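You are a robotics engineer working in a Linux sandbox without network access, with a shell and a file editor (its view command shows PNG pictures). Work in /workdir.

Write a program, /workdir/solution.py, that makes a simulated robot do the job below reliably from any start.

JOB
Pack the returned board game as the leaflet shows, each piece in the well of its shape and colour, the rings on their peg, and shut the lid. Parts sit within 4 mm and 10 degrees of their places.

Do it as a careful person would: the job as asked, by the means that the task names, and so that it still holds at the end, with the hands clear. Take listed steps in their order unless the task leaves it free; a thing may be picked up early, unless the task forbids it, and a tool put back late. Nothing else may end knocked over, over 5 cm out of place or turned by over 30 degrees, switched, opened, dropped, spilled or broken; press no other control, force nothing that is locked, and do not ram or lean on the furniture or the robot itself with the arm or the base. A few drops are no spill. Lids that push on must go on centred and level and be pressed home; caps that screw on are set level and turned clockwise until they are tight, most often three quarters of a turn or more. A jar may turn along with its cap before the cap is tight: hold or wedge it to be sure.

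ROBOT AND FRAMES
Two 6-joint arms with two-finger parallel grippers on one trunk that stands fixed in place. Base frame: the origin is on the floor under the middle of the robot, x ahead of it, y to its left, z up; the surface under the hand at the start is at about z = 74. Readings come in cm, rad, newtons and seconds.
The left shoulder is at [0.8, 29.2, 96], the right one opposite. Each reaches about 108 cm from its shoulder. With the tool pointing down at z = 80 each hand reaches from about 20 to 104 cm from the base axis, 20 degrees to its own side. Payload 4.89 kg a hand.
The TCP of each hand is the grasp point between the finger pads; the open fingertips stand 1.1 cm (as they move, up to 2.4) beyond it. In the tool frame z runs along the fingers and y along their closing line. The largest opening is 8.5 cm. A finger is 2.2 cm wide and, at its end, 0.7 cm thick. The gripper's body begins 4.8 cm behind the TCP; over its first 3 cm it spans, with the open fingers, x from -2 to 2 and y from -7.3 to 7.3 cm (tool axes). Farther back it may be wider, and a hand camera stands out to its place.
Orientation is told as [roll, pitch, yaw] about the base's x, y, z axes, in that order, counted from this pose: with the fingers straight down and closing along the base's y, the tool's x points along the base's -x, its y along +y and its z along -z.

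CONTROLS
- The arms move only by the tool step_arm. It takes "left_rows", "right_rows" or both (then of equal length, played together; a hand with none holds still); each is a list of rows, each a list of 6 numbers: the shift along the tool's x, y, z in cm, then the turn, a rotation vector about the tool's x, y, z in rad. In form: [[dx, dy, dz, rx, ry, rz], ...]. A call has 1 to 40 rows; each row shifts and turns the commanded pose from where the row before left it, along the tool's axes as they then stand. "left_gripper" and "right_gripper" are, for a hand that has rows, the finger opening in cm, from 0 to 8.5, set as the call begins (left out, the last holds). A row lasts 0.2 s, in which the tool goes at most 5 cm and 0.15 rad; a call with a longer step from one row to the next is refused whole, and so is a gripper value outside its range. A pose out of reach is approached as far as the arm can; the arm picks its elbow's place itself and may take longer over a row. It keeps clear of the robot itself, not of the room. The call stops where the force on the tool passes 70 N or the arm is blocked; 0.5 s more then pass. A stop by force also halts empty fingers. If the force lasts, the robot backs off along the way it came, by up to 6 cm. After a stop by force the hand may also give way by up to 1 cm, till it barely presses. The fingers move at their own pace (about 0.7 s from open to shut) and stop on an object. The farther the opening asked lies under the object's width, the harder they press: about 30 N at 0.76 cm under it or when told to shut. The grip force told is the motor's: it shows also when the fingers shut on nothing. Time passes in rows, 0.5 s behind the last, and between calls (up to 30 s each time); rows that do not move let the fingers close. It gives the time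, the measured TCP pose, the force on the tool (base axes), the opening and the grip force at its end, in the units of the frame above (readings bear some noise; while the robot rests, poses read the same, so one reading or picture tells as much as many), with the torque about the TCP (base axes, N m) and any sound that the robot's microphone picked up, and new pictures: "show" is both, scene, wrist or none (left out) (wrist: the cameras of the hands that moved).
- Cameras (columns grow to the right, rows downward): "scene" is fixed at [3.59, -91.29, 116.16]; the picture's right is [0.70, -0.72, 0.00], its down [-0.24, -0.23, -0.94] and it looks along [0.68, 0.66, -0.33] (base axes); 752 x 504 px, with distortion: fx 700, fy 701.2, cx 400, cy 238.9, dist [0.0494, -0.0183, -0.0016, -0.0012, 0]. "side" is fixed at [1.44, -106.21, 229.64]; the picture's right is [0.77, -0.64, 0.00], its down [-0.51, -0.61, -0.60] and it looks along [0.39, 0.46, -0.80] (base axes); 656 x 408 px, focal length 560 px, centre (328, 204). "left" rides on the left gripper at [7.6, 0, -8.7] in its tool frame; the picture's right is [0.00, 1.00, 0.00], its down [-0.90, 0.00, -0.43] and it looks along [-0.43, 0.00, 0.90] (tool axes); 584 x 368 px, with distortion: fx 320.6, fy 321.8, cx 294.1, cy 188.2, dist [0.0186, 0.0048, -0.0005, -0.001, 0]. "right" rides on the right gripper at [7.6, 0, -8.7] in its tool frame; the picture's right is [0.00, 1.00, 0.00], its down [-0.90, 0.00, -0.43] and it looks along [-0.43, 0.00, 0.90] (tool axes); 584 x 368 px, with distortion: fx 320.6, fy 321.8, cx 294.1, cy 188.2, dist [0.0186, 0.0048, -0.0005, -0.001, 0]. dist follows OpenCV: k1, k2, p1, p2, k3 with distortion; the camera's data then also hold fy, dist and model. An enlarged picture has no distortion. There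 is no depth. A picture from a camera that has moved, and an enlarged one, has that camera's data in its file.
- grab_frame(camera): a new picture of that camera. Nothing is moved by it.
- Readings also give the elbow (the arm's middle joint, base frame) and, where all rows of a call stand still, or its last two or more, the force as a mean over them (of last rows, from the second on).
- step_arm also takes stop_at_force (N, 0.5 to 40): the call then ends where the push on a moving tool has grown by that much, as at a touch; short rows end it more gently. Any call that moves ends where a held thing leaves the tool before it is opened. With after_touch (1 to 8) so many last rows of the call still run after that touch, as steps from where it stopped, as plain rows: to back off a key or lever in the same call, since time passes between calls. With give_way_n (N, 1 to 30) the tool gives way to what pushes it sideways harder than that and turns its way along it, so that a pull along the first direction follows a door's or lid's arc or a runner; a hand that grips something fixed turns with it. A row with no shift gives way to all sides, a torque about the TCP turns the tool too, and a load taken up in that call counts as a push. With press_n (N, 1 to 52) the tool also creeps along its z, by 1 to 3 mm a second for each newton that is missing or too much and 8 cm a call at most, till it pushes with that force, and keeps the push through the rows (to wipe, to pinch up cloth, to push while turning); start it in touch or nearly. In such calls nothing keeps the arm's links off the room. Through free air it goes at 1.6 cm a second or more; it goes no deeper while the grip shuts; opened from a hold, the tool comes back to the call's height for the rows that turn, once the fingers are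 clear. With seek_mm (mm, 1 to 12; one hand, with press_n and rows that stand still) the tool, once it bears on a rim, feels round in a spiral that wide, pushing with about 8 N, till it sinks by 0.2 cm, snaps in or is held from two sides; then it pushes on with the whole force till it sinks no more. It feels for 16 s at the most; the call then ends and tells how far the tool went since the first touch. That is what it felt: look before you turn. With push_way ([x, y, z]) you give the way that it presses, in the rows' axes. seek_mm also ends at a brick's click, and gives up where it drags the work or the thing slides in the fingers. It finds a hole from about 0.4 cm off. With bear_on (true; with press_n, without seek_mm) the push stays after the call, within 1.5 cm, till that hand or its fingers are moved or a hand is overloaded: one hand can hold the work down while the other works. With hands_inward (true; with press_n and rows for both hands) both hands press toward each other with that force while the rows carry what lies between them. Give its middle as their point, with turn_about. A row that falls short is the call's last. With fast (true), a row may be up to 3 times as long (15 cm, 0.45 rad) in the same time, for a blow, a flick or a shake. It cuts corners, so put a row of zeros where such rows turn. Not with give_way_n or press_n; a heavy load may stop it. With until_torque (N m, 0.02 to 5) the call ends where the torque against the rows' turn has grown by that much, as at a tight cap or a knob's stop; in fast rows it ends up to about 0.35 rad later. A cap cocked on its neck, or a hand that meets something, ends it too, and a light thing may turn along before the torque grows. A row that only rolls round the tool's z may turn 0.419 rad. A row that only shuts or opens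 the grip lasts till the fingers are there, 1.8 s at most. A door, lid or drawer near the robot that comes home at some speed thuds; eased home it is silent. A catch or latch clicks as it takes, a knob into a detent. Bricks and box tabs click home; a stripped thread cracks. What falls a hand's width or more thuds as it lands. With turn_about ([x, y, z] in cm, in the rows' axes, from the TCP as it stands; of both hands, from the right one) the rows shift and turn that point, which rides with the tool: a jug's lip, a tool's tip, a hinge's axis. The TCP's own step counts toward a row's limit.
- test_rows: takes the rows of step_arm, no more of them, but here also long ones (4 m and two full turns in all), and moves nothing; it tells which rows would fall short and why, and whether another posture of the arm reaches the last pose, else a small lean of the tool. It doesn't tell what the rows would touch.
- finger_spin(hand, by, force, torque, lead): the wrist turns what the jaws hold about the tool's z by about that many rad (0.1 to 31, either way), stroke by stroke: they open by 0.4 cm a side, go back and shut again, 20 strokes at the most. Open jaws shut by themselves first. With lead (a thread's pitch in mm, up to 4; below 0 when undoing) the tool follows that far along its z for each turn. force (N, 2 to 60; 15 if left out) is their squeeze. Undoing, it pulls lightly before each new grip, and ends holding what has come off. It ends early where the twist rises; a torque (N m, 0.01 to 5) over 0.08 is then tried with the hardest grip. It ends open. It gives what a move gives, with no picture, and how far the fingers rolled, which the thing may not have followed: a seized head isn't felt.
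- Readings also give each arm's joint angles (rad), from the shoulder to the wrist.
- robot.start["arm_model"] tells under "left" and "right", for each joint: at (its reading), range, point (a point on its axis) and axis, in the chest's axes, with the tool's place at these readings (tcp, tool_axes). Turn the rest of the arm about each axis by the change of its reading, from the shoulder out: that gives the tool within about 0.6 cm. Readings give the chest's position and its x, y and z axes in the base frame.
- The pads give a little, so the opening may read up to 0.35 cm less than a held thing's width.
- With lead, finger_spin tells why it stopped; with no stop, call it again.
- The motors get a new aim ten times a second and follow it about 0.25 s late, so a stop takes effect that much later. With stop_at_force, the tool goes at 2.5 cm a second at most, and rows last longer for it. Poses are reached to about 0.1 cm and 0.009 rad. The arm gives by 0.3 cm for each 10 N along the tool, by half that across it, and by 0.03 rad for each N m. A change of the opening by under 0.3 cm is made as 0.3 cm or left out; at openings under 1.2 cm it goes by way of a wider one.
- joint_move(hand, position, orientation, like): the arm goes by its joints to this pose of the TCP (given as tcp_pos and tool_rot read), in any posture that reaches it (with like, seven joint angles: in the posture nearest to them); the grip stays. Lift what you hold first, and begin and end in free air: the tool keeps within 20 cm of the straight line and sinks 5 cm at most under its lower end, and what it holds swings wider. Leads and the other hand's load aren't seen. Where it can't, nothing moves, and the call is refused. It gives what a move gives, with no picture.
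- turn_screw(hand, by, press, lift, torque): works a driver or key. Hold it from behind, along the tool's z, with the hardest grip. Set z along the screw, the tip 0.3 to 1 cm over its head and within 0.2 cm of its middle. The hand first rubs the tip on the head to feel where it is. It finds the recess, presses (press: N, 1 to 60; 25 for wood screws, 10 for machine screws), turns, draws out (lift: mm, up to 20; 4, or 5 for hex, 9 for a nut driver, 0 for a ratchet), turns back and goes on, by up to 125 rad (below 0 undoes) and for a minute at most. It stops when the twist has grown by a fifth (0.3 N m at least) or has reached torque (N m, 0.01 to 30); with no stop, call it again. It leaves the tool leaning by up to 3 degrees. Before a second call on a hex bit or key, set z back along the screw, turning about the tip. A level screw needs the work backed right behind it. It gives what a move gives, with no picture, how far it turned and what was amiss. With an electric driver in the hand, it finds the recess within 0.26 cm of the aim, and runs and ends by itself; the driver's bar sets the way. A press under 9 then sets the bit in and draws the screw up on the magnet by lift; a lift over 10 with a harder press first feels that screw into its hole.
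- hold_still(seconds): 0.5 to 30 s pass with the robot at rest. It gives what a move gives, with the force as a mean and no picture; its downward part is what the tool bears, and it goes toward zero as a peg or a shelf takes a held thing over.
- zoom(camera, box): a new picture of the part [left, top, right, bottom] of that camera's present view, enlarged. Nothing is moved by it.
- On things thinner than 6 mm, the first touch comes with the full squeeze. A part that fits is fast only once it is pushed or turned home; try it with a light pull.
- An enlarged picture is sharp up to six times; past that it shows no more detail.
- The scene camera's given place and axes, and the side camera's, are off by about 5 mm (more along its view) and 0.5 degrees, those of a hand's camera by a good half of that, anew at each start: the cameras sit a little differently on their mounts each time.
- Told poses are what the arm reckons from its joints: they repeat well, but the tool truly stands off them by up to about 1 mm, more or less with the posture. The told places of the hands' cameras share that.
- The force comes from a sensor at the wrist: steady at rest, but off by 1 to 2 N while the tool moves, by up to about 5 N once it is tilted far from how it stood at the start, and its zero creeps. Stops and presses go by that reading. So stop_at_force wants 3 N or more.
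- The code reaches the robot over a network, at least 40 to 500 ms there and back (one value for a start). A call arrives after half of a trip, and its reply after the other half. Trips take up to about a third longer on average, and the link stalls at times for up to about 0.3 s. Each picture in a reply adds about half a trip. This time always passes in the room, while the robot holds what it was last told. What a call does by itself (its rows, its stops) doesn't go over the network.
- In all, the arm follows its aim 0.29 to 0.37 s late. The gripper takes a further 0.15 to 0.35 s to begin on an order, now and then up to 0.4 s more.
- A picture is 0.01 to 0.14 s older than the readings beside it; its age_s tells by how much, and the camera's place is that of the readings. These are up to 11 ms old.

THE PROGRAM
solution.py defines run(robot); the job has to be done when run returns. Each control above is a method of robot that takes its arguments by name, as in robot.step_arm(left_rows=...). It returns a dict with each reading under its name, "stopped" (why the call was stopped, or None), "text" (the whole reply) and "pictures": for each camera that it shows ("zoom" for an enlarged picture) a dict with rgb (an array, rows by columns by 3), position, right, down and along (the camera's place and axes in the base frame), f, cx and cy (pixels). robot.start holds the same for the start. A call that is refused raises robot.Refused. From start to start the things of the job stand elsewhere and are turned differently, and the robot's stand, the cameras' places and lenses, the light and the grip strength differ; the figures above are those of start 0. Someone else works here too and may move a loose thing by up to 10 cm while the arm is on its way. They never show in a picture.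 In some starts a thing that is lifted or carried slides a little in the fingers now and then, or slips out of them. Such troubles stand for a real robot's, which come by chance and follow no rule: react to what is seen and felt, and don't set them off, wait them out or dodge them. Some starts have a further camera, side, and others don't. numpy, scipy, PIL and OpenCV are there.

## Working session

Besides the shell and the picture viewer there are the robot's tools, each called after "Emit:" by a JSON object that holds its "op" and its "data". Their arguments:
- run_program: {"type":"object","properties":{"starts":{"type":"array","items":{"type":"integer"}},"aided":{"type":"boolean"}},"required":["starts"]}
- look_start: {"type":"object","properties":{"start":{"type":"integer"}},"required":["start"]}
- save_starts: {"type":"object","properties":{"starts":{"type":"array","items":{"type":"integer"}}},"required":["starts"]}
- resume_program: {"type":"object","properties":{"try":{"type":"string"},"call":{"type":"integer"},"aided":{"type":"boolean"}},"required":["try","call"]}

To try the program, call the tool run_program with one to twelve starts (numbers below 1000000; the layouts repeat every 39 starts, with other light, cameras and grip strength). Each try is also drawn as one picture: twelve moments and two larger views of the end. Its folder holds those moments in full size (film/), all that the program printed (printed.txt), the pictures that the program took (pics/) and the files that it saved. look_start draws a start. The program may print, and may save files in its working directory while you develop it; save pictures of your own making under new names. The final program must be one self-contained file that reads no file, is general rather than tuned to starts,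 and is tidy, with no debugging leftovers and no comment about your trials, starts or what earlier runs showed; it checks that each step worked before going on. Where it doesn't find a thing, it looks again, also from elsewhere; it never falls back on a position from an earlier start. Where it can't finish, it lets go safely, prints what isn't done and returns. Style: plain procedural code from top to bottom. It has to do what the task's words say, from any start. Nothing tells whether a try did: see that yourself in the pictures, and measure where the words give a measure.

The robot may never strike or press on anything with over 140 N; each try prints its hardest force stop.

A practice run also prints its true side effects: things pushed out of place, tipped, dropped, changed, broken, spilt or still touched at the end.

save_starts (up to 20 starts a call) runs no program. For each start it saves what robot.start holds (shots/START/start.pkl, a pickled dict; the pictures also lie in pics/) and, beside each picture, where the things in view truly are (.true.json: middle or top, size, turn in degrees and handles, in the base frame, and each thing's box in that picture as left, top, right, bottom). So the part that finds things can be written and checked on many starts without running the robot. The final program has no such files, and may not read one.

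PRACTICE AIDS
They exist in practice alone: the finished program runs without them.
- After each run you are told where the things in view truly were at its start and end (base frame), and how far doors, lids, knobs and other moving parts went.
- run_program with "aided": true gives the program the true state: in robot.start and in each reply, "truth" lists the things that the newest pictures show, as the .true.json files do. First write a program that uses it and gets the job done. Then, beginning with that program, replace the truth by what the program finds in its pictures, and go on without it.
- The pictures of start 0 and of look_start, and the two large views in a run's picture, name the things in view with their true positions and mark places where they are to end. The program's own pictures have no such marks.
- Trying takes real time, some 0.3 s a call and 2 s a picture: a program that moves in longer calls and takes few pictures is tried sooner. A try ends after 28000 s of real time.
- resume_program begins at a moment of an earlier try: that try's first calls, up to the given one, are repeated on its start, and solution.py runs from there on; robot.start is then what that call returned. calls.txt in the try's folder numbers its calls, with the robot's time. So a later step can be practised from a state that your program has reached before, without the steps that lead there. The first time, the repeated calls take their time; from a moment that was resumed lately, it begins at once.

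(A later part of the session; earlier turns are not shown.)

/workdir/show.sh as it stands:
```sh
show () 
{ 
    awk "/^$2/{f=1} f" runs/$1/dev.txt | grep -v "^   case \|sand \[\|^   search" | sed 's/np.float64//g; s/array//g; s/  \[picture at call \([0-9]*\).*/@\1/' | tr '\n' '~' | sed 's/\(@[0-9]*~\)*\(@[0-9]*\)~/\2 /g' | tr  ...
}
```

Emit:
{"op": "run_program", "data": {"starts": [36,37,40,41,42,43,44,45,46,47,49,57]}}

```text
start 36: the program ran to its end; ended at 1357 s after 506 calls; force stops 0; side effects: none; picture: runs/024_start36/film.png
truly, at the start (base frame, cm): wooden game case middle [79.1, -2.8, 76.2], turned -90.0 degrees; purple card pack middle [60.9, 13.9, 76.1], turned -150.0 degrees; teal card pack middle [86.2, -48.2, 76.1], turned -5.0 degrees; white die middle [71.9, 33.9, 74.9], turned -1.0 degrees; white die middle [68.2, 27.1, 74.9], turned 29.0 degrees; red boat middle [95.3, 44.0, 75.3], turned 54.0 degrees; blue boat middle [81.2, -33.1, 75.3], turned 89.0 degrees; green boat middle [83.8, 23.3, 75.3], turned 98.0 degrees; yellow boat middle [62.5, -35.6, 75.3], turned 179.0 degrees; island tile middle [62.7, 28.3, 74.9], turned -73.0 degrees; island tile middle [73.1, -48.0, 74.9], turned -174.0 degrees; island tile middle [76.9, 27.4, 74.9], turned -107.0 degrees; life ring middle [72.3, 19.2, 74.5], turned -21.0 degrees; life ring middle [85.5, 41.0, 74.5], turned -127.0 degrees; life ring middle [71.9, -36.6, 74.5], turned 155.0 degrees; sand timer middle [66.8, -27.2, 76.2], turned 158.0 degrees
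truly, at the end (base frame, cm): wooden game case middle [79.1, -2.8, 76.2], turned -90.0 degrees; purple card pack middle [72.0, 8.2, 76.7], turned -90.0 degrees; teal card pack middle [71.9, -0.6, 76.7], turned -90.0 degrees; white die middle [71.9, -14.3, 75.5], turned 0.0 degrees; white die middle [72.0, -8.6, 75.5], turned 0.0 degrees; red boat middle [77.0, 8.6, 75.9], turned -90.0 degrees; blue boat middle [77.0, 1.0, 75.9], turned -90.0 degrees; green boat middle [76.9, -6.7, 75.9], turned -90.0 degrees; yellow boat middle [76.9, -14.3, 75.9], turned -90.0 degrees; island tile middle [81.9, 2.3, 75.5], turned -90.0 degrees; island tile middle [82.0, -4.3, 75.5], turned 150.0 degrees; island tile middle [82.0, 8.9, 75.5], turned -90.0 degrees; life ring middle [83.1, -14.4, 76.1], turned -21.0 degrees; life ring middle [83.1, -14.5, 77.1], turned -113.0 degrees; life ring middle [83.1, -14.4, 75.1], turned 155.0 degrees; sand timer middle [81.9, -9.3, 76.8], turned 150.0 degrees
The green island slipped out of the fingers.
The yellow beacon slipped out of the fingers.
Took 1472 s real, 506 calls

start 37: the program ran to its end; ended at 1661 s after 611 calls; force stops 0; side effects: none; picture: runs/024_start37/film.png
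truly, at the start (base frame, cm): wooden game case middle [68.2, -6.7, 76.2], turned -90.0 degrees; purple card pack middle [64.7, 30.0, 76.1], turned -104.0 degrees; teal card pack middle [77.6, -39.5, 76.1], turned -126.0 degrees; white die middle [68.7, 16.4, 74.9], turned -29.0 degrees; white die middle [88.1, 20.0, 74.9], turned 35.0 degrees; red boat middle [70.7, 33.5, 75.3], turned 124.0 degrees; blue boat middle [70.3, -38.5, 75.3], turned -40.0 degrees; green boat middle [61.2, 36.5, 75.3], turned 174.0 degrees; yellow boat middle [62.3, -34.3, 75.3], turned -112.0 degrees; island tile middle [80.5, 25.1, 74.9], turned -47.0 degrees; island tile middle [79.3, -29.4, 74.9], turned -62.0 degrees; island tile middle [60.6, 17.0, 74.9], turned 45.0 degrees; life ring middle [65.0, 43.8, 74.5], turned 6.0 degrees; life ring middle [76.8, 47.2, 74.5], turned -71.0 degrees; life ring middle [80.5, -58.8, 74.5], turned 17.0 degrees; sand timer middle [94.5, -28.2, 76.2], turned 5.0 degrees
truly, at the end (base frame, cm): wooden game case middle [68.2, -6.7, 76.2], turned -90.0 degrees; purple card pack middle [61.1, 4.4, 76.7], turned -90.0 degrees; teal card pack middle [61.1, -4.4, 76.7], turned -90.0 degrees; white die middle [61.0, -12.3, 75.5], turned -1.0 degrees; white die middle [61.0, -18.0, 75.5], turned 0.0 degrees; red boat middle [66.1, 4.9, 75.9], turned -91.0 degrees; blue boat middle [66.0, -2.8, 75.9], turned -91.0 degrees; green boat middle [66.0, -10.5, 75.9], turned -91.0 degrees; island tile middle [71.0, -1.5, 75.5], turned -31.0 degrees; island tile middle [71.0, -8.1, 75.5], turned -90.0 degrees; island tile middle [71.0, 5.1, 75.5], turned 29.0 degrees; life ring middle [72.1, -18.2, 76.1], turned -24.0 degrees; life ring middle [72.2,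 -18.2, 77.1], turned -74.0 degrees; life ring middle [72.2, -18.2, 75.1], turned 15.0 degrees; red beacon middle [75.9, 5.0, 76.7], turned 117.0 degrees; blue beacon middle [75.8, -0.9, 76.7], turned 49.0 degrees
The black sand timer slipped out of the fingers.
The red beacon slipped out of the fingers.
The blue beacon slipped out of the fingers.
Took 1803 s real, 611 calls

start 40: the program ran to its end; ended at 3261 s after 928 calls; force stops 0; side effects: game beacon3 on the floor; picture: runs/024_start40/film.png
truly, at the start (base frame, cm): wooden game case middle [70.2, -11.0, 76.2], turned -6.0 degrees; purple card pack middle [65.3, 49.3, 76.1], turned -95.0 degrees; teal card pack middle [92.1, -51.4, 76.1], turned -72.0 degrees; white die middle [72.7, 22.6, 74.9], turned -146.0 degrees; white die middle [78.9, 9.2, 74.9], turned 120.0 degrees; red boat middle [84.6, 32.4, 75.3], turned 85.0 degrees; blue boat middle [75.9, -40.4, 75.3], turned -147.0 degrees; green boat middle [66.3, 22.0, 75.3], turned -132.0 degrees; yellow boat middle [94.5, -11.5, 75.3], turned -39.0 degrees; island tile middle [55.8, 26.3, 74.9], turned 62.0 degrees; island tile middle [89.3, -30.8, 74.9], turned -90.0 degrees; island tile middle [82.8, 41.8, 74.9], turned 14.0 degrees; life ring middle [56.7, 40.9, 74.5], turned 98.0 degrees; life ring middle [62.0, 34.4, 74.5], turned 93.0 degrees; life ring middle [88.5, -42.2, 74.5], turned -174.0 degrees; sand timer middle [60.4, -36.2, 76.2], turned -130.0 degrees
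truly, at the end (base frame, cm): wooden game case middle [70.3, -11.0, 76.2], turned -6.0 degrees; teal card pack middle [67.4, -17.9, 76.7], turned 175.0 degrees; white die middle [75.4, -18.8, 75.5], turned 175.0 degrees; white die middle [81.1, -19.4, 75.5], turned -96.0 degrees; red boat middle [58.6, -12.1, 75.9], turned -5.0 degrees; blue boat middle [66.2, -12.8, 75.9], turned -6.0 degrees; green boat middle [73.9, -13.6, 75.9], turned -6.0 degrees; yellow boat middle [81.6, -14.3, 75.9], turned -6.0 degrees; island tile middle [65.4, -7.7, 75.5], turned 52.0 degrees; island tile middle [58.8, -7.1, 75.5], turned -65.0 degrees; life ring middle [82.3, -8.2, 76.1], turned -154.0 degrees; life ring middle [82.2, -8.2, 77.1], turned 73.0 degrees; life ring middle [82.2, -8.1, 75.1], turned -169.0 degrees; sand timer middle [76.8, -8.8, 76.8], turned -126.0 degrees; red beacon middle [57.5, -0.4, 76.1], turned 82.0 degrees; blue beacon middle [65.2, -3.0, 76.7], turned 86.0 degrees
The white die slipped out of the fingers.
The purple card pack slipped out of the fingers.
The red boat slipped out of the fingers.
The orange ring slipped out of the fingers.
The red beacon slipped out of the fingers.
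The blue beacon slipped out of the fingers.
The yellow beacon slipped out of the fingers.
The yellow beacon slipped out of the fingers.
CRASH budget
Took 3381 s real, 928 calls

start 41: the program ran to its end; ended at 2199 s after 703 calls; force stops 0; side effects: none; picture: runs/024_start41/film.png
truly, at the start (base frame, cm): wooden game case middle [72.3, -0.1, 76.2], turned 180.0 degrees; purple card pack middle [60.6, 19.2, 76.1], turned 80.0 degrees; teal card pack middle [75.6, -30.8, 76.1], turned 11.0 degrees; white die middle [77.6, 33.9, 74.9], turned 79.0 degrees; white die middle [80.6, 17.5, 74.9], turned -104.0 degrees; red boat middle [62.9, 42.8, 75.3], turned 162.0 degrees; blue boat middle [97.4, -3.7, 75.3], turned 141.0 degrees; green boat middle [88.9, 18.3, 75.3], turned 98.0 degrees; yellow boat middle [73.3, -41.9, 75.3], turned 172.0 degrees; island tile middle [74.3, 19.3, 74.9], turned 72.0 degrees; island tile middle [78.8, -51.0, 74.9], turned 144.0 degrees; island tile middle [71.8, 37.6, 74.9], turned 166.0 degrees; life ring middle [88.5, 37.3, 74.5], turned -26.0 degrees; life ring middle [60.1, 32.2, 74.5], turned -56.0 degrees; life ring middle [56.3, -37.6, 74.5], turned 62.0 degrees; sand timer middle [71.5, -17.5, 76.2], turned 67.0 degrees
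truly, at the end (base frame, cm): wooden game case middle [72.4, -0.1, 76.2], turned 180.0 degrees; purple card pack middle [83.4, 7.0, 76.7], turned -1.0 degrees; teal card pack middle [74.6, 7.1, 76.7], turned 0.0 degrees; white die middle [60.8, 7.1, 75.5], turned 90.0 degrees; white die middle [66.6, 7.1, 75.5], turned -90.0 degrees; red boat middle [83.9, 2.0, 75.9], turned 180.0 degrees; blue boat middle [76.3, 2.0, 75.9], turned 180.0 degrees; green boat middle [68.5, 2.1, 75.9], turned 180.0 degrees; yellow boat middle [60.8, 2.1, 75.9], turned -179.0 degrees; island tile middle [84.1, -2.9, 75.5], turned 120.0 degrees; island tile middle [70.9, -2.8, 75.5], turned 120.0 degrees; island tile middle [77.5, -3.0, 75.5], turned 180.0 degrees; life ring middle [60.8, -4.1, 75.1], turned -30.0 degrees; life ring middle [60.7, -4.1, 77.1], turned -149.0 degrees; life ring middle [60.8, -4.1, 76.1], turned 70.0 degrees; sand timer middle [66.0, -3.0, 76.8], turned 60.0 degrees
The red boat slipped out of the fingers.
The orange ring slipped out of the fingers.
The green beacon slipped out of the fingers.
The yellow beacon slipped out of the fingers.
Took 2249 s real, 703 calls

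start 42: the program ran to its end; ended at 3145 s after 1044 calls; force stops 0; side effects: none; picture: runs/024_start42/film.png
truly, at the start (base frame, cm): wooden game case middle [77.7, -13.3, 76.2], turned -94.0 degrees; purple card pack middle [76.5, 10.2, 76.1], turned -23.0 degrees; teal card pack middle [59.0, -24.0, 76.1], turned 104.0 degrees; white die middle [79.5, 14.8, 74.9], turned -88.0 degrees; white die middle [59.0, 22.5, 74.9], turned -171.0 degrees; red boat middle [85.9, 17.6, 75.3], turned 9.0 degrees; blue boat middle [92.0, -57.5, 75.3], turned -36.0 degrees; green boat middle [61.3, 9.2, 75.3], turned -29.0 degrees; yellow boat middle [104.0, -27.6, 75.3], turned 143.0 degrees; island tile middle [64.8, 16.7, 74.9], turned -36.0 degrees; island tile middle [88.3, -40.5, 74.9], turned -117.0 degrees; island tile middle [90.0, 26.4, 74.9], turned -85.0 degrees; life ring middle [72.8, 18.5, 74.5], turned -10.0 degrees; life ring middle [76.4, 26.1, 74.5], turned -123.0 degrees; life ring middle [81.2, -41.1, 74.5], turned -26.0 degrees; sand timer middle [60.9, -5.0, 76.2], turned 135.0 degrees
truly, at the end (base frame, cm): wooden game case middle [76.2, -13.0, 76.2], turned -95.0 degrees; purple card pack middle [69.9, -1.5, 76.7], turned -95.0 degrees; teal card pack middle [69.2, -10.3, 76.7], turned 85.0 degrees; white die middle [68.0, -23.9, 75.5], turned 177.0 degrees; white die middle [68.5, -18.1, 75.5], turned 176.0 degrees; red boat middle [75.0, -1.4, 75.9], turned -95.0 degrees; blue boat middle [74.3, -9.1, 75.9], turned -95.0 degrees; green boat middle [73.5, -16.6, 75.9], turned -95.0 degrees; yellow boat middle [73.0, -24.4, 75.9], turned -95.0 degrees; island tile middle [80.0, -1.5, 75.5], turned -35.0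 degrees; island tile middle [79.5, -8.1, 75.5], turned -96.0 degrees; island tile middle [78.7, -14.7, 75.5], turned -95.0 degrees; life ring middle [79.1, -24.9, 75.1], turned -21.0 degrees; life ring middle [79.1, -25.0, 76.1], turned -116.0 degrees; life ring middle [79.1, -24.9, 77.1], turned -169.0 degrees; sand timer middle [67.6, 11.9, 75.2], turned 156.0 degrees
The orange ring slipped out of the fingers.
The orange ring slipped out of the fingers.
The red beacon slipped out of the fingers.
The blue beacon slipped out of the fingers.
The yellow beacon slipped out of the fingers.
CRASH budget
Took 3382 s real, 1044 calls

start 43: the program ran to its end; ended at 2552 s after 884 calls; force stops 0; side effects: none; picture: runs/024_start43/film.png
truly, at the start (base frame, cm): wooden game case middle [73.5, -5.7, 76.2], turned -91.0 degrees; purple card pack middle [55.4, 39.2, 76.1], turned -128.0 degrees; teal card pack middle [74.7, -29.8, 76.1], turned 0.0 degrees; white die middle [64.3, 33.1, 74.9], turned -120.0 degrees; white die middle [63.2, 40.8, 74.9], turned 53.0 degrees; red boat middle [62.7, 22.2, 75.3], turned -110.0 degrees; blue boat middle [62.9, -45.4, 75.3], turned -110.0 degrees; green boat middle [55.7, -10.1, 75.3], turned -165.0 degrees; yellow boat middle [88.9, -36.8, 75.3], turned 62.0 degrees; island tile middle [74.3, 22.2, 74.9], turned -29.0 degrees; island tile middle [73.1, -36.4, 74.9], turned -103.0 degrees; island tile middle [70.1, 15.8, 74.9], turned -92.0 degrees; life ring middle [85.3, 25.8, 74.5], turned -145.0 degrees; life ring middle [55.7, 12.0, 74.5], turned 117.0 degrees; life ring middle [59.5, -35.9, 74.5], turned -132.0 degrees; sand timer middle [94.0, -22.5, 76.2], turned 62.0 degrees
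truly, at the end (base frame, cm): wooden game case middle [73.4, -5.7, 76.2], turned -92.0 degrees; purple card pack middle [66.5, 5.6, 76.7], turned -92.0 degrees; teal card pack middle [66.3, -3.3, 76.7], turned 89.0 degrees; white die middle [66.1, -11.3, 75.5], turned -92.0 degrees; white die middle [66.0, -16.9, 75.5], turned 88.0 degrees; red boat middle [71.5, 6.0, 75.9], turned -91.0 degrees; blue boat middle [71.4, -1.8, 75.9], turned -92.0 degrees; green boat middle [71.1, -9.4, 75.9], turned -92.0 degrees; yellow boat middle [70.9, -17.2, 75.9], turned -91.0 degrees; island tile middle [76.2, -7.1, 75.5], turned 86.0 degrees; island tile middle [76.3, -0.5, 75.5], turned -92.0 degrees; island tile middle [76.5, 6.1, 75.5], turned -91.0 degrees; life ring middle [77.1, -17.4, 77.1], turned -36.0 degrees; life ring middle [77.2, -17.4, 75.1], turned -110.0 degrees; life ring middle [77.2, -17.4, 76.1], turned 152.0 degrees; sand timer middle [76.0, -12.2, 76.8], turned 88.0 degrees
The red boat slipped out of the fingers.
The green boat slipped out of the fingers.
The yellow boat slipped out of the fingers.
The orange ring slipped out of the fingers.
The orange ring slipped out of the fingers.
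The orange ring slipped out of the fingers.
The green island slipped out of the fingers.
The red beacon slipped out of the fingers.
The green beacon slipped out of the fingers.
The yellow beacon slipped out of the fingers.
Took 2647 s real, 884 calls

start 44: the program ran to its end; ended at 2860 s after 955 calls; force stops 0; side effects: none; picture: runs/024_start44/film.png
truly, at the start (base frame, cm): wooden game case middle [73.9, -5.6, 76.2], turned -84.0 degrees; purple card pack middle [66.2, 45.0, 76.1], turned 155.0 degrees; teal card pack middle [58.3, -37.2, 76.1], turned 124.0 degrees; white die middle [73.8, 26.5, 74.9], turned 62.0 degrees; white die middle [87.9, 39.2, 74.9], turned -145.0 degrees; red boat middle [66.2, 15.6, 75.3], turned -24.0 degrees; blue boat middle [66.6, -35.8, 75.3], turned -162.0 degrees; green boat middle [59.0, 22.8, 75.3], turned 153.0 degrees; yellow boat middle [90.4, -32.0, 75.3], turned -130.0 degrees; island tile middle [79.8, 33.7, 74.9], turned -64.0 degrees; island tile middle [56.1, -4.3, 74.9], turned 80.0 degrees; island tile middle [63.1, 31.4, 74.9], turned 114.0 degrees; life ring middle [57.0, 9.0, 74.5], turned 152.0 degrees; life ring middle [83.0, 16.8, 74.5], turned 157.0 degrees; life ring middle [71.9, -41.3, 74.5], turned 16.0 degrees; sand timer middle [81.5, -34.9, 76.2], turned -18.0 degrees
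truly, at the end (base frame, cm): wooden game case middle [73.9, -5.7, 76.2], turned -84.0 degrees; purple card pack middle [65.5, 4.4, 76.7], turned 96.0 degrees; teal card pack middle [66.5, -4.4, 76.7], turned -84.0 degrees; white die middle [68.0, -18.0, 75.5], turned -84.0 degrees; white die middle [67.3, -12.3, 75.5], turned -174.0 degrees; red boat middle [70.4, 5.6, 75.9], turned -83.0 degrees; blue boat middle [71.2, -2.1, 75.9], turned -84.0 degrees; green boat middle [72.2, -9.7, 75.9], turned -84.0 degrees; yellow boat middle [73.0, -17.4, 75.9], turned -84.0 degrees; island tile middle [76.8, -6.7, 75.5], turned -83.0 degrees; island tile middle [75.4, 6.3, 75.5], turned 96.0 degrees; island tile middle [76.1, -0.3, 75.5], turned 97.0 degrees; life ring middle [79.1, -16.7, 75.1], turned 162.0 degrees; life ring middle [79.1, -16.7, 77.1], turned -79.0 degrees; life ring middle [79.2, -16.7, 76.1], turned 37.0 degrees; sand timer middle [77.4, -11.6, 76.8], turned -25.0 degrees
The white die slipped out of the fingers.
The white die slipped out of the fingers.
The teal card pack slipped out of the fingers.
The red boat slipped out of the fingers.
The blue boat slipped out of the fingers.
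The blue boat slipped out of the fingers.
The orange ring slipped out of the fingers.
The red beacon slipped out of the fingers.
The blue beacon slipped out of the fingers.
The green beacon slipped out of the fingers.
Took 2956 s real, 955 calls

start 45: the program ran to its end; ended at 3091 s after 995 calls; force stops 0; side effects: none; picture: runs/024_start45/film.png
truly, at the start (base frame, cm): wooden game case middle [75.2, 6.2, 76.2], turned -93.0 degrees; purple card pack middle [56.4, 16.5, 76.1], turned -50.0 degrees; teal card pack middle [62.3, -24.6, 76.1], turned -80.0 degrees; white die middle [60.1, 22.3, 74.9], turned 94.0 degrees; white die middle [63.1, 41.9, 74.9], turned 27.0 degrees; red boat middle [77.1, 50.0, 75.3], turned 27.0 degrees; blue boat middle [54.0, -27.4, 75.3], turned -124.0 degrees; green boat middle [82.1, 35.3, 75.3], turned -15.0 degrees; yellow boat middle [91.0, -29.0, 75.3], turned 92.0 degrees; island tile middle [57.4, 57.8, 74.9], turned -141.0 degrees; island tile middle [58.8, 5.0, 74.9], turned -158.0 degrees; island tile middle [71.3, 28.9, 74.9], turned 69.0 degrees; life ring middle [61.8, 29.0, 74.5], turned -62.0 degrees; life ring middle [68.4, 44.4, 74.5], turned 122.0 degrees; life ring middle [59.4, -15.0, 74.5], turned 132.0 degrees; sand timer middle [64.0, -33.6, 76.2], turned -92.0 degrees
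truly, at the end (base frame, cm): wooden game case middle [75.2, 6.2, 76.2], turned -93.0 degrees; purple card pack middle [68.6, 17.4, 76.7], turned -92.0 degrees; teal card pack middle [68.1, 8.8, 76.7], turned 88.0 degrees; white die middle [67.7, 0.7, 75.5], turned 88.0 degrees; white die middle [67.5, -5.0, 75.5], turned -3.0 degrees; red boat middle [73.5, 17.8, 75.9], turned -92.0 degrees; blue boat middle [73.2, 10.1, 75.9], turned -94.0 degrees; green boat middle [72.8, 2.4, 75.9], turned -93.0 degrees; yellow boat middle [72.4, -5.3, 75.9], turned -93.0 degrees; island tile middle [77.9, 4.7, 75.5], turned -94.0 degrees; island tile middle [78.2, 11.2, 75.5], turned -153.0 degrees; island tile middle [78.5, 17.9, 75.5], turned 88.0 degrees; life ring middle [78.6, -5.5, 76.1], turned 45.0 degrees; life ring middle [78.6, -5.5, 77.1], turned -94.0 degrees; life ring middle [78.6, -5.6, 75.1], turned 130.0 degrees; sand timer middle [77.7, -0.4, 76.8], turned -93.0 degrees
The purple card pack slipped out of the fingers.
The teal card pack slipped out of the fingers.
The green boat slipped out of the fingers.
The yellow boat slipped out of the fingers.
The orange ring slipped out of the fingers.
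The orange ring slipped out of the fingers.
The orange ring slipped out of the fingers.
The red beacon slipped out of the fingers.
The green beacon slipped out of the fingers.
The yellow beacon slipped out of the fingers.
Took 3132 s real, 995 calls

start 46: the program ran to its end; ended at 2578 s after 903 calls; force stops 0; side effects: none; picture: runs/024_start46/film.png
truly, at the start (base frame, cm): wooden game case middle [73.1, -5.1, 76.2], turned -89.0 degrees; purple card pack middle [75.2, 32.9, 76.1], turned 137.0 degrees; teal card pack middle [67.9, -51.3, 76.1], turned -28.0 degrees; white die middle [79.8, 15.7, 74.9], turned 88.0 degrees; white die middle [76.9, 25.1, 74.9], turned -149.0 degrees; red boat middle [62.4, 17.9, 75.3], turned -8.0 degrees; blue boat middle [57.3, -43.6, 75.3], turned 63.0 degrees; green boat middle [62.9, 26.0, 75.3], turned 123.0 degrees; yellow boat middle [76.3, -43.7, 75.3], turned 164.0 degrees; island tile middle [71.1, 20.1, 74.9], turned 20.0 degrees; island tile middle [63.6, -28.7, 74.9], turned -126.0 degrees; island tile middle [78.8, 42.4, 74.9], turned -92.0 degrees; life ring middle [55.5, 36.4, 74.5], turned 128.0 degrees; life ring middle [90.8, 7.1, 74.5], turned 1.0 degrees; life ring middle [92.9, -20.0, 74.5], turned -172.0 degrees; sand timer middle [56.6, -28.4, 76.2], turned 99.0 degrees
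truly, at the end (base frame, cm): wooden game case middle [73.0, -5.1, 76.2], turned -89.0 degrees; purple card pack middle [65.6, 5.7, 76.7], turned 91.0 degrees; teal card pack middle [65.8, -3.2, 76.7], turned -89.0 degrees; white die middle [66.0, -16.7, 75.5], turned 92.0 degrees; white die middle [66.0, -11.2, 75.5], turned -178.0 degrees; red boat middle [70.5, 6.4, 75.9], turned -89.0 degrees; blue boat middle [70.7, -1.3, 75.9], turned -89.0 degrees; green boat middle [70.9, -9.0, 75.9], turned -88.0 degrees; yellow boat middle [71.1, -16.7, 75.9], turned -88.0 degrees; island tile middle [75.5, 6.7, 75.5], turned 32.0 degrees; island tile middle [75.7, 0.1, 75.5], turned -148.0 degrees; island tile middle [75.9, -6.5, 75.5], turned -89.0 degrees; life ring middle [77.4, -16.6, 75.1], turned 61.0 degrees; life ring middle [77.3, -16.6, 77.1], turned 76.0 degrees; life ring middle [77.3, -16.6, 76.1], turned 157.0 degrees; sand timer middle [76.1, -11.4, 76.8], turned 152.0 degrees
The red boat slipped out of the fingers.
The yellow boat slipped out of the fingers.
The orange ring slipped out of the fingers.
The red beacon slipped out of the fingers.
The blue beacon slipped out of the fingers.
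The yellow beacon slipped out of the fingers.
Took 2756 s real, 903 calls

start 47: the program ran to its end; ended at 2145 s after 758 calls; force stops 0; side effects: none; picture: runs/024_start47/film.png
truly, at the start (base frame, cm): wooden game case middle [81.2, -6.0, 76.2], turned -90.0 degrees; purple card pack middle [63.1, 16.3, 76.1], turned 63.0 degrees; teal card pack middle [88.2, -48.2, 76.1], turned -167.0 degrees; white die middle [78.8, 46.0, 74.9], turned -134.0 degrees; white die middle [86.1, 17.5, 74.9], turned -63.0 degrees; red boat middle [74.1, 24.9, 75.3], turned 20.0 degrees; blue boat middle [90.8, -28.0, 75.3], turned -126.0 degrees; green boat middle [69.7, 32.6, 75.3], turned -88.0 degrees; yellow boat middle [95.0, -44.5, 75.3], turned -111.0 degrees; island tile middle [72.9, 17.9, 74.9], turned 34.0 degrees; island tile middle [66.1, -30.2, 74.9], turned -112.0 degrees; island tile middle [82.0, 39.0, 74.9], turned -18.0 degrees; life ring middle [92.2, 20.4, 74.5], turned -11.0 degrees; life ring middle [80.8, 16.7, 74.5], turned 77.0 degrees; life ring middle [93.1, -35.5, 74.5], turned 63.0 degrees; sand timer middle [86.8, -41.2, 76.2], turned -81.0 degrees
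truly, at the end (base frame, cm): wooden game case middle [81.2, -6.0, 76.2], turned -90.0 degrees; purple card pack middle [73.9, 4.9, 76.7], turned 89.0 degrees; teal card pack middle [74.0, -3.9, 76.7], turned 90.0 degrees; white die middle [74.1, -11.9, 75.5], turned -90.0 degrees; white die middle [74.1, -17.5, 75.5], turned -91.0 degrees; red boat middle [79.0, 5.5, 75.9], turned -89.0 degrees; blue boat middle [79.0, -2.2, 75.9], turned -90.0 degrees; green boat middle [79.0, -10.0, 75.9], turned -90.0 degrees; yellow boat middle [79.1, -17.6, 75.9], turned -90.0 degrees; island tile middle [83.9, 5.9, 75.5], turned 30.0 degrees; island tile middle [83.9, -7.4, 75.5], turned -150.0 degrees; island tile middle [83.9, -0.8, 75.5], turned -30.0 degrees; life ring middle [85.3, -17.6, 77.1], turned -12.0 degrees; life ring middle [85.3, -17.5, 76.1], turned 107.0 degrees; life ring middle [85.3, -17.6, 75.1], turned 48.0 degrees; sand timer middle [84.1, -12.4, 76.8], turned -91.0 degrees
The teal card pack slipped out of the fingers.
The red boat slipped out of the fingers.
The black sand timer slipped out of the fingers.
The green beacon slipped out of the fingers.
Took 2213 s real, 758 calls

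start 49: the program ran to its end; ended at 3065 s after 879 calls; force stops 0; side effects: none; picture: runs/024_start49/film.png
truly, at the start (base frame, cm): wooden game case middle [75.7, 3.9, 76.2], turned -90.0 degrees; purple card pack middle [82.3, 36.5, 76.1], turned -19.0 degrees; teal card pack middle [94.1, -33.1, 76.1], turned -78.0 degrees; white die middle [72.1, 35.6, 74.9], turned 116.0 degrees; white die middle [82.2, 56.0, 74.9], turned 33.0 degrees; red boat middle [86.3, 45.4, 75.3], turned 98.0 degrees; blue boat middle [82.4, -16.7, 75.3], turned -171.0 degrees; green boat middle [75.1, 50.3, 75.3], turned 77.0 degrees; yellow boat middle [79.0, -26.5, 75.3], turned 56.0 degrees; island tile middle [64.1, 43.3, 74.9], turned 90.0 degrees; island tile middle [55.5, -12.1, 74.9], turned 91.0 degrees; island tile middle [77.3, 29.4, 74.9], turned -74.0 degrees; life ring middle [62.4, 31.0, 74.5], turned 101.0 degrees; life ring middle [55.2, 22.5, 74.5], turned -47.0 degrees; life ring middle [63.9, -29.5, 74.5], turned 95.0 degrees; sand timer middle [73.6, -30.8, 76.2], turned -6.0 degrees
truly, at the end (base frame, cm): wooden game case middle [75.7, 4.0, 76.2], turned -90.0 degrees; purple card pack middle [68.5, 14.9, 76.7], turned -89.0 degrees; teal card pack middle [68.5, 6.2, 76.7], turned -89.0 degrees; white die middle [68.6, -1.8, 75.5], turned 90.0 degrees; white die middle [68.6, -7.5, 75.5], turned 0.0 degrees; red boat middle [73.5, 15.4, 75.9], turned -90.0 degrees; blue boat middle [73.5, 7.8, 75.9], turned -90.0 degrees; green boat middle [73.5, 0.1, 75.9], turned -90.0 degrees; yellow boat middle [73.6, -7.6, 75.9], turned -90.0 degrees; island tile middle [78.5, 2.6, 75.5], turned 31.0 degrees; island tile middle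 [78.4, 9.2, 75.5], turned 90.0 degrees; island tile middle [78.6, 15.7, 75.5], turned -90.0 degrees; life ring middle [79.8, -7.6, 75.1], turned 167.0 degrees; life ring middle [79.8, -7.6, 76.1], turned -72.0 degrees; life ring middle [79.8, -7.6, 77.1], turned 171.0 degrees; sand timer middle [78.5, -2.5, 76.8], turned -30.0 degrees
The teal card pack slipped out of the fingers.
The yellow boat slipped out of the fingers.
The orange ring slipped out of the fingers.
The orange ring slipped out of the fingers.
The orange ring slipped out of the fingers.
The orange ring slipped out of the fingers.
The green island slipped out of the fingers.
The red beacon slipped out of the fingers.
The blue beacon slipped out of the fingers.
The green beacon slipped out of the fingers.
Took 3105 s real, 879 calls

start 57: the program ran to its end; ended at 2277 s after 765 calls; force stops 0; side effects: none; picture: runs/024_start57/film.png
truly, at the start (base frame, cm): wooden game case middle [74.6, -6.0, 76.2], turned -83.0 degrees; purple card pack middle [86.4, 35.8, 76.1], turned 123.0 degrees; teal card pack middle [91.9, -46.5, 76.1], turned -166.0 degrees; white die middle [79.4, 38.5, 74.9], turned 70.0 degrees; white die middle [98.2, 13.2, 74.9], turned -47.0 degrees; red boat middle [83.4, 19.5, 75.3], turned 78.0 degrees; blue boat middle [71.1, -29.9, 75.3], turned -29.0 degrees; green boat middle [64.4, 17.8, 75.3], turned -88.0 degrees; yellow boat middle [74.0, -39.1, 75.3], turned 125.0 degrees; island tile middle [67.8, 31.4, 74.9], turned 81.0 degrees; island tile middle [62.4, -45.7, 74.9], turned 145.0 degrees; island tile middle [65.7, 41.9, 74.9], turned -94.0 degrees; life ring middle [76.7, 31.9, 74.5], turned 10.0 degrees; life ring middle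 [89.3, 22.0, 74.5], turned -159.0 degrees; life ring middle [70.8, -54.5, 74.5], turned -17.0 degrees; sand timer middle [80.1, -30.0, 76.2], turned -124.0 degrees
truly, at the end (base frame, cm): wooden game case middle [74.5, -6.0, 76.2], turned -83.0 degrees; purple card pack middle [66.1, 4.0, 76.7], turned 97.0 degrees; teal card pack middle [67.1, -4.6, 76.7], turned -83.0 degrees; white die middle [68.0, -12.6, 75.5], turned 97.0 degrees; white die middle [68.7, -18.2, 75.5], turned -83.0 degrees; red boat middle [71.0, 5.1, 75.9], turned -83.0 degrees; blue boat middle [71.9, -2.5, 75.9], turned -83.0 degrees; green boat middle [72.7, -10.1, 75.9], turned -83.0 degrees; yellow boat middle [73.6, -17.7, 75.9], turned -84.0 degrees; island tile middle [76.0, 6.1, 75.5], turned 96.0 degrees; island tile middle [77.4, -7.1, 75.5], turned 97.0 degrees; island tile middle [76.7, -0.5, 75.5], turned -83.0 degrees; life ring middle [79.8, -17.2, 77.1], turned 0.0 degrees; life ring middle [79.8, -17.2, 76.1], turned -173.0 degrees; life ring middle [79.8, -17.2, 75.1], turned -7.0 degrees; sand timer middle [78.0, -12.1, 76.8], turned -144.0 degrees
The red boat slipped out of the fingers.
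The orange ring slipped out of the fingers.
The red beacon slipped out of the fingers.
The yellow beacon slipped out of the fingers.
Took 2485 s real, 765 calls
```

```bash
cd /workdir && . ./show.sh; for d in runs/024*; do echo "== $d"; grep -A4 "^   dig\|^   aside\|^   nudge" $d/dev.txt | grep "dig\|aside\|nudge\|short\|bad grip" | cut -c1-90 | sed 's/np.float64//g' | tr '\n' ';' | sed 's/   //g'; echo; grep "gap\|Not done" $d/dev.txt; done
```

```text
== runs/024_start36
dig 4.36 0.0;short True [ 0.08 -0.01 -0.03] 0.35;
   gap 0.10736939860697703
== runs/024_start37
dig 2.3 0.0;short True [-0.04  0.01  0.13] 0.35;dig 4.0 0.0;short True [-0.01 -0.01 -0.03] 0.35;
   gap 0.1573693986069742
== runs/024_start40
aside 0 [];nudge left False True [ 0. -3.  0.] [ 0.  -0.5  0.1] stopped in row 5 (left hand): the ;aside 0 [];nudge left False True [ 0. -3.  0.] [-0.  -0.8  0.2] stopped in row 6 (left hand): the ;aside 0 [];nudge left False True [ 0. -3.  0.] [-0.1 -0.6  0.1] stopped in row 5 (left hand): the ;aside 0 [];nudge right False True [ 0. -3.  0.] [-0.  -3.1 -0.1] None;aside 44 [('green', 'beacon')];dig 4.34 0.0;short True [ 0.08 -0.03  0.06] 0.35;aside 0 [];nudge left False True [ 0. -3.  0.] [-0.1 -0.8  0.2] stopped in row 6 (left hand): the ;
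== runs/024_start41
dig 4.34 0.0;short True [0.04 0.02 0.01] 0.35;
   gap 0.1673693986069793
== runs/024_start42
dig 3.52 1.0;short True [ 0.05 -0.03 -0.  ] 0.35;aside 43 [('green', 'beacon')];bad grip stopped in row 4 (right hand): 3.56 0.1 [0.05 0.07 1.36];nudge right False True [ 0.9 -0.5  0. ] [ 0.9 -0.5  0. ] None;aside 40 [('green', 'beacon')];bad grip stopped in row 6 (right hand): 3.53 0.2 [-0. 0.07  0.85];nudge right False True [ 0.9 -0.5  0. ] [ 1.  -0.6  0. ] None;dig 3.47 0.0;short True [0.04 0.01 0.02] 0.35;aside 11 [('green', 'beacon')];bad grip stopped in row 6 (right hand): 3.53 0.4 [0.04 0.06 0.89];nudge right True False [ 0.9 -0.5  0. ] [ 0.9 -0.6 -0.2] None;dig 3.46 0.0;short True [-0.-0.03  0.02] 0.35;aside 49 [('green', 'beacon')];bad grip stopped in row 7 (right hand): 3.56 0.0 [0.05 0.09 0.82];dig 2.4 0.0;bad grip stopped in row 8 (right hand): 3.6 0.1 [-0. 0.01  2.21];nudge left False True [ 0.8 -1.3  0. ] [ 0.3 -0.6  0.2] stopped in row 11 (left hand): ;dig 1.93 1.0;short True [ 0.02 -0. 0.06] 0.35;
== runs/024_start43
dig 2.3 0.0;short True [-0.04 -0.04  0.14] 0.35;
   gap 0.13736939860697817
== runs/024_start44
dig 2.66 0.0;short True [ 0.01 -0.03  0.04] 0.35;dig 1.91 1.0;short True [-0.04  0.06 -0.01] 0.35;
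   gap 0.15736939860695998
== runs/024_start45
dig 5.5 0.0;dig 3.47 0.0;short True [-0.01 -0.08 -0.02] 0.35;dig 3.46 0.0;short True [0.02 0.06 0.01] 0.35;aside 125 [('green', 'beacon')];dig 2.3 0.0;short True [0.02 0.01 0.15] 0.35;
   gap 0.1773693986069702
== runs/024_start46
dig 2.3 0.0;short False [-0.01 -0.05  0.18] 0.35;dig 3.48 0.0;short True [ 0.03 -0.02 -0.03] 0.35;aside 40 [('red', 'beacon')];dig 4.35 0.0;short True [ 0.01 -0.08  0.  ] 0.35;
   gap 0.19736939860696623
== runs/024_start47
aside 16 [('blue', 'beacon')];dig 4.34 0.0;short True [-0.02  0.03  0.  ] 0.35;
   gap 0.1673693986069651
== runs/024_start49
aside 0 [];nudge left True False [0. 2. 0.] [ 0.1  1.9 -0. ] None;aside 25 [('orange', 'ring'), ('orange', 'ring')];dig 3.5 1.0;short True [0.02 0.07 0.05] 0.35;nudge left True False [0. 1. 0.] [ 0.1  1.1 -0.1] None;dig 4.29 0.0;short True [ 0.03  0.05 -0.04] 0.35;dig 1.91 1.0;short True [ 0.01 -0.05  0.01] 0.35;
   gap 0.06736939860695657
== runs/024_start57
dig 1.25 1.0;short True [0.01 0.02 0.  ] 0.35;dig 1.24 1.0;short True [ 0.-0.01  0.01] 0.35;aside 200 [('black', 'sand timer')];dig 2.3 1.0;short True [0.0.07 0.02] 0.35;
   gap 0.19736939860696623
```

```bash
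cd /workdir && . ./show.sh; show 024_start40 "yellow beacon" 50 | grep -v "^$"; echo; grep -n "aside" runs/024_start42/dev.txt
```

```text
yellow beacon 2360.8
@715    fit 0.88 True 0.01
   take right [ 66.  -35.3] 0.74 0.08 0.03 0 0.8
   TESTDROP
The yellow beacon slipped out of the fingers.
   at [73.5 -1.5 80.3] [2.4 9.5 6.3] 2386.3
@732    examine beacon yellow 4 0.65 [4.1 9.4 1.8] 81
@738    examine beacon yellow 6 0.7 [4.1 9.3 1.9] 82
   no plan [(([73., -2.]), (0.7))]
@744    examine beacon yellow 3 0.69 [4.  9.5 1.9] 83
@749    examine beacon yellow 5 0.68 [4.1 9.3 1.9] 83
   no plan [(([73., -2.]), (0.68))]
   aside 44 [('green', 'beacon')]
@751    fit 0.75 False 0.14
   take right [71.1 -3.2] 0.61 0.14 0.01 16 2.6
@760    load 0.63 0.96 [-0.12  0.05  0.21] [ 0. -0.  0.]
   relayed [58.  22.  73.8] 1.0
@774    examine beacon yellow 3 0.65 [4.  9.4 1.9] 82
@778    examine beacon yellow 5 0.65 [4.1 9.5 1.9] 81
   dig 4.34 0.0
@780    fit 0.81 False 0.04
   take right [73.1 -2. ] 0.65 0.04 0.01 8 8.3
   short True [ 0.08 -0.03  0.06] 0.35
  <call 786: stopped in row 17 (right hand): the held thing left the tool; the commanded pose is now th>
The yellow beacon slipped out of the fingers.
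   at [ 55.9 -28.5  81.4] [-12.6 -18.9   7.4] 2634.9
  <call 787: ['heard: thud']>
@796    examine beacon yellow 4 0.18 [-17.7  -1.4   1.1] 88
@805    no plan []
@812    examine beacon yellow 3 0.42 [-9.  13.3  0.7] 97
   examine beacon yellow 3 0.42 [-10.2  13.4   1. ] 84
@818    examine beacon yellow 3 0.07 [6.2 7.4 2.1] 0
@845    no plan []
   behind 1 28 ((15.223373741763593), 'right', ([-1.  , 19.5 ,  0.96, -0.35,  1.  ]))
@850    ajar 0.82 0.16
@862    raised 113.1 113.1 0.0
   no plan []
@868    examine beacon yellow 3 0.41 [-9.8 13.5  0.8] 99
   examine beacon yellow 3 0.43 [-9.8 13.2  1.2] 92
@874    examine beacon yellow 3 0.38 [10.2 13.6  1.1] 79
   examine beacon yellow 3 0.39 [10.2 13.3  0.9] 92
@881    seated 0.97 [ 0.01  0.02 -0.05] island
   seated 1.01 [-0.   -0.11 -0.06] island
   seated 0.91 [ 0.07 -0.09  0.08] ring
   seated 1.02 [-0.41 -0.08  0.37] boat
@887    examine boat yellow 6 0.55 [11.3 -2.2  2.2] 9
@891    examine boat yellow 8 0.57 [11.3 -2.1  2.2] 9
   seated 0.98 [ 0.22  0.06 -0.06] island
   seated 1.01 [ 0.07  0.09 -0.04] die
   seated 0.9 [-0.02  0.19 -0.06] boat

502:   aside 43 [('green', 'beacon')]
545:   aside 40 [('green', 'beacon')]
621:   aside 11 [('green', 'beacon')]
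683:   aside 49 [('green', 'beacon')]
```

```bash
cd /workdir && . ./show.sh; for d in runs/024*; do grep -v "picture at\|^   case" $d/dev.txt | grep -A7 "^   dig" | grep -c "slipped"; done | tr '\n' ' '; echo; show 024_start42 "blue beacon" 150 | grep -v "seated\|   load\|entry\| fit " | cut -c1-120
```

```text
0 0 1 0 0 0 0 0 0 0 1 0 
blue beacon 1354.5
   take left [80.7 44.6] 0.76 0.02 0.07 16 1.4
   TESTDROP
The blue beacon slipped out of the fingers.
   at [ 81.8 -10.4  80.4] [-3.5  5.4  6.4] 1391.3
@535    examine beacon blue 4 0.88 [-2.6  6.2  2.7] 0
@541    examine beacon blue 6 0.85 [-2.6  6.3  2.7] 1
   take right [ 82.6 -11.3] 0.85 0.13 0.01 16 0.7
   down stopped in row 11 [ 0.02 -0.02  0.03]
green beacon 1499.4
   take right [ 64.  -53.8] 0.63 0.08 0.05 0 1.1
   down stopped in row 6  [0.02 0.05 0.81]
   down stopped in row 6  [ 0.09 -0.08  0.72]
   down stopped in row 6  [0.07 0.08 0.59]
   down stopped in row 10 [-0.11  0.01  0.11]
yellow beacon 1589.4
   take right [ 83.5 -47.3] 0.74 0.04 0.04 0 0.7
   TESTDROP
The yellow beacon slipped out of the fingers.
   at [ 84.5 -19.   80.3] [4.9 8.9 6.3] 1611.3
@632    examine beacon yellow 4 0.66 [1.9 9.4 2. ] 77
@636    examine beacon yellow 6 0.65 [1.9 9.4 2. ] 78
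   no plan [(([ 85., -18.]), (0.65))]
@642    examine beacon yellow 3 0.69 [1.9 9.4 1.9] 77
@646    examine beacon yellow 5 0.7 [2.  9.4 2. ] 80
   no plan [(([ 85., -18.]), (0.7))]
   aside 43 [('green', 'beacon')]
   take right [ 83.7 -14.1] 0.63 0.13 0.01 16 1.1
   bad grip stopped in row 4 (right hand): 3.56 0.1 [0.05 0.07 1.36]
@659    examine beacon green 3 0.69 [0.2 7.5 2.8] 0
@665    examine beacon green 5 0.69 [0.2 7.5 2.8] 0
@671    examine beacon yellow 3 0.73 [1.9 9.4 2. ] 78
@675    examine beacon yellow 5 0.67 [1.9 9.4 2. ] 78
   no plan [(([ 85., -18.]), (0.67))]
   nudge right False True [ 0.9 -0.5  0. ] [ 0.9 -0.5  0. ] None
@686    examine beacon yellow 3 0.71 [2.4 9.4 1.9] 82
@690    examine beacon yellow 5 0.64 [2.4 9.4 1.9] 81
   no plan [(([ 85., -18.]), (0.64))]
   aside 40 [('green', 'beacon')]
   take right [ 83.6 -14.1] 0.69 0.05 0.0 16 1.3
   bad grip stopped in row 6 (right hand): 3.53 0.2 [-0.    0.07  0.85]
@703    examine beacon green 3 0.63 [0.2 7.5 2.6] 1
@708    examine beacon green 5 0.65 [0.2 7.5 2.7] 1
@714    examine beacon yellow 3 0.68 [2.4 9.4 1.9] 82
@719    examine beacon yellow 5 0.68 [2.3 9.3 2. ] 81
   no plan [(([ 85., -18.]), (0.68))]
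   nudge right False True [ 0.9 -0.5  0. ] [ 1.  -0.6  0. ] None
@731    examine beacon yellow 3 0.66 [2.8 9.4 1.8] 88
@735    examine beacon yellow 5 0.64 [2.7 9.4 1.8] 85
   no plan [(([ 85., -19.]), (0.64))]
@741    examine beacon yellow 3 0.69 [2.7 9.4 1.8] 85
@745    examine beacon yellow 5 0.62 [2.7 9.4 1.8] 84
   no plan [(([ 85., -19.]), (0.62))]
   dig 3.47 0.0
   take right [ 84.7 -18.9] 0.62 0.05 0.02 9 14.3
   short True [0.04 0.01 0.02] 0.35
  <call 751: stopped in row 2 (right hand): the held thing left the tool; the commanded pose is now the>
   bad grip stopped in row 2 (right hand): 2.84 4.5 [-0.   -0.11  0.1 ]
@760    examine beacon yellow 3 0.65 [3.5 9.3 2.6] 5
@764    examine beacon yellow 5 0.68 [2.7 9.4 2. ] 93
   no plan [(([ 85., -19.]), (0.68))]
   aside 11 [('green', 'beacon')]
   take right [ 83.7 -14. ] 0.65 0.1 0.0 16 1.2
   bad grip stopped in row 6 (right hand): 3.53 0.4 [0.04 0.06 0.89]
@777    examine beacon green 3 0.71 [0.2 7.6 2.7] 0
@781    examine beacon green 5 0.73 [0.2 7.5 2.7] 0
@787    examine beacon yellow 3 0.63 [2.7 9.4 2. ] 122
@791    examine beacon yellow 5 0.67 [2.7 9.4 2. ] 92
   no plan [(([ 85., -19.]), (0.67))]
   nudge right True False [ 0.9 -0.5  0. ] [ 0.9 -0.6 -0.2] None
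@803    examine beacon yellow 3 0.7 [2.7 9.4 1.8] 86
@809    examine beacon yellow 5 0.69 [2.7 9.4 1.9] 86
   no plan [(([ 85., -19.]), (0.69))]
   dig 3.46 0.0
   take right [ 84.8 -18.7] 0.69 0.08 0.04 12 12.1
   short True [-0.   -0.03  0.02] 0.35
  <call 816: stopped in row 2 (right hand): the held thing left the tool; the commanded pose is now the>
   bad grip stopped in row 2 (right hand): 2.84 0.9 [-0.02 -0.1   0.12]
@824    examine beacon yellow 3 0.71 [2.8 9.4 2. ] 100
@828    examine beacon yellow 5 0.55 [2.9 9.4 2. ] 112
   no plan [(([ 85., -18.]), (0.55))]
   aside 49 [('green', 'beacon')]
   take right [ 83.8 -13.8] 0.73 0.13 0.0 24 2.6
   bad grip stopped in row 7 (right hand): 3.56 0.0 [0.05 0.09 0.82]
@842    examine beacon green 3 0.68 [0.2 7.5 2.6] 0
@847    examine beacon green 5 0.69 [0.3 7.5 2.7] 0
@853    examine beacon yellow 3 0.62 [3.5 9.3 2.6] 6
@857    examine beacon yellow 5 0.65 [2.8 9.3 2. ] 103
   dig 2.4 0.0
   take right [ 84.9 -18.6] 0.65 0.03 0.03 32 12.2
   bad grip stopped in row 8 (right hand): 3.6 0.1 [-0.    0.01  2.21]
@869    examine beacon yellow 3 0.71 [2.8 9.4 2. ] 100
@874    examine beacon yellow 5 0.66 [2.8 9.4 2. ] 100
   no plan [(([ 85., -19.]), (0.66))]
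   nudge left False True [ 0.8 -1.3  0. ] [ 0.3 -0.6  0.2] stopped in row 11 (left hand): the force
@888    examine beacon yellow 3 0.65 [2.9 9.4 2.1] 104
@892    examine beacon yellow 5 0.61 [2.8 9.4 2. ] 98
   no plan [(([ 85., -19.]), (0.61))]
@905    examine sand timer black 6 0.72 [4.7 5.5 2.2] 98
@910    examine sand timer black 8 0.71 [4.6 5.6 2.3] 98
@916    examine die white 6 0.83 [14.  -5.7  1.9] 26
@921    examine die white 8 0.73 [14.  -5.8  1.9] 27
@927    examine die white 6 0.65 [ 6.  -7.2  1.8] 20
@931    examine die white 8 0.67 [ 5.9 -7.2  1.8] 22
@937    examine boat yellow 6 0.59 [13.  -2.3  2.7] 1
@941    examine boat yellow 8 0.61 [13.  -2.2  2.7] 1
```

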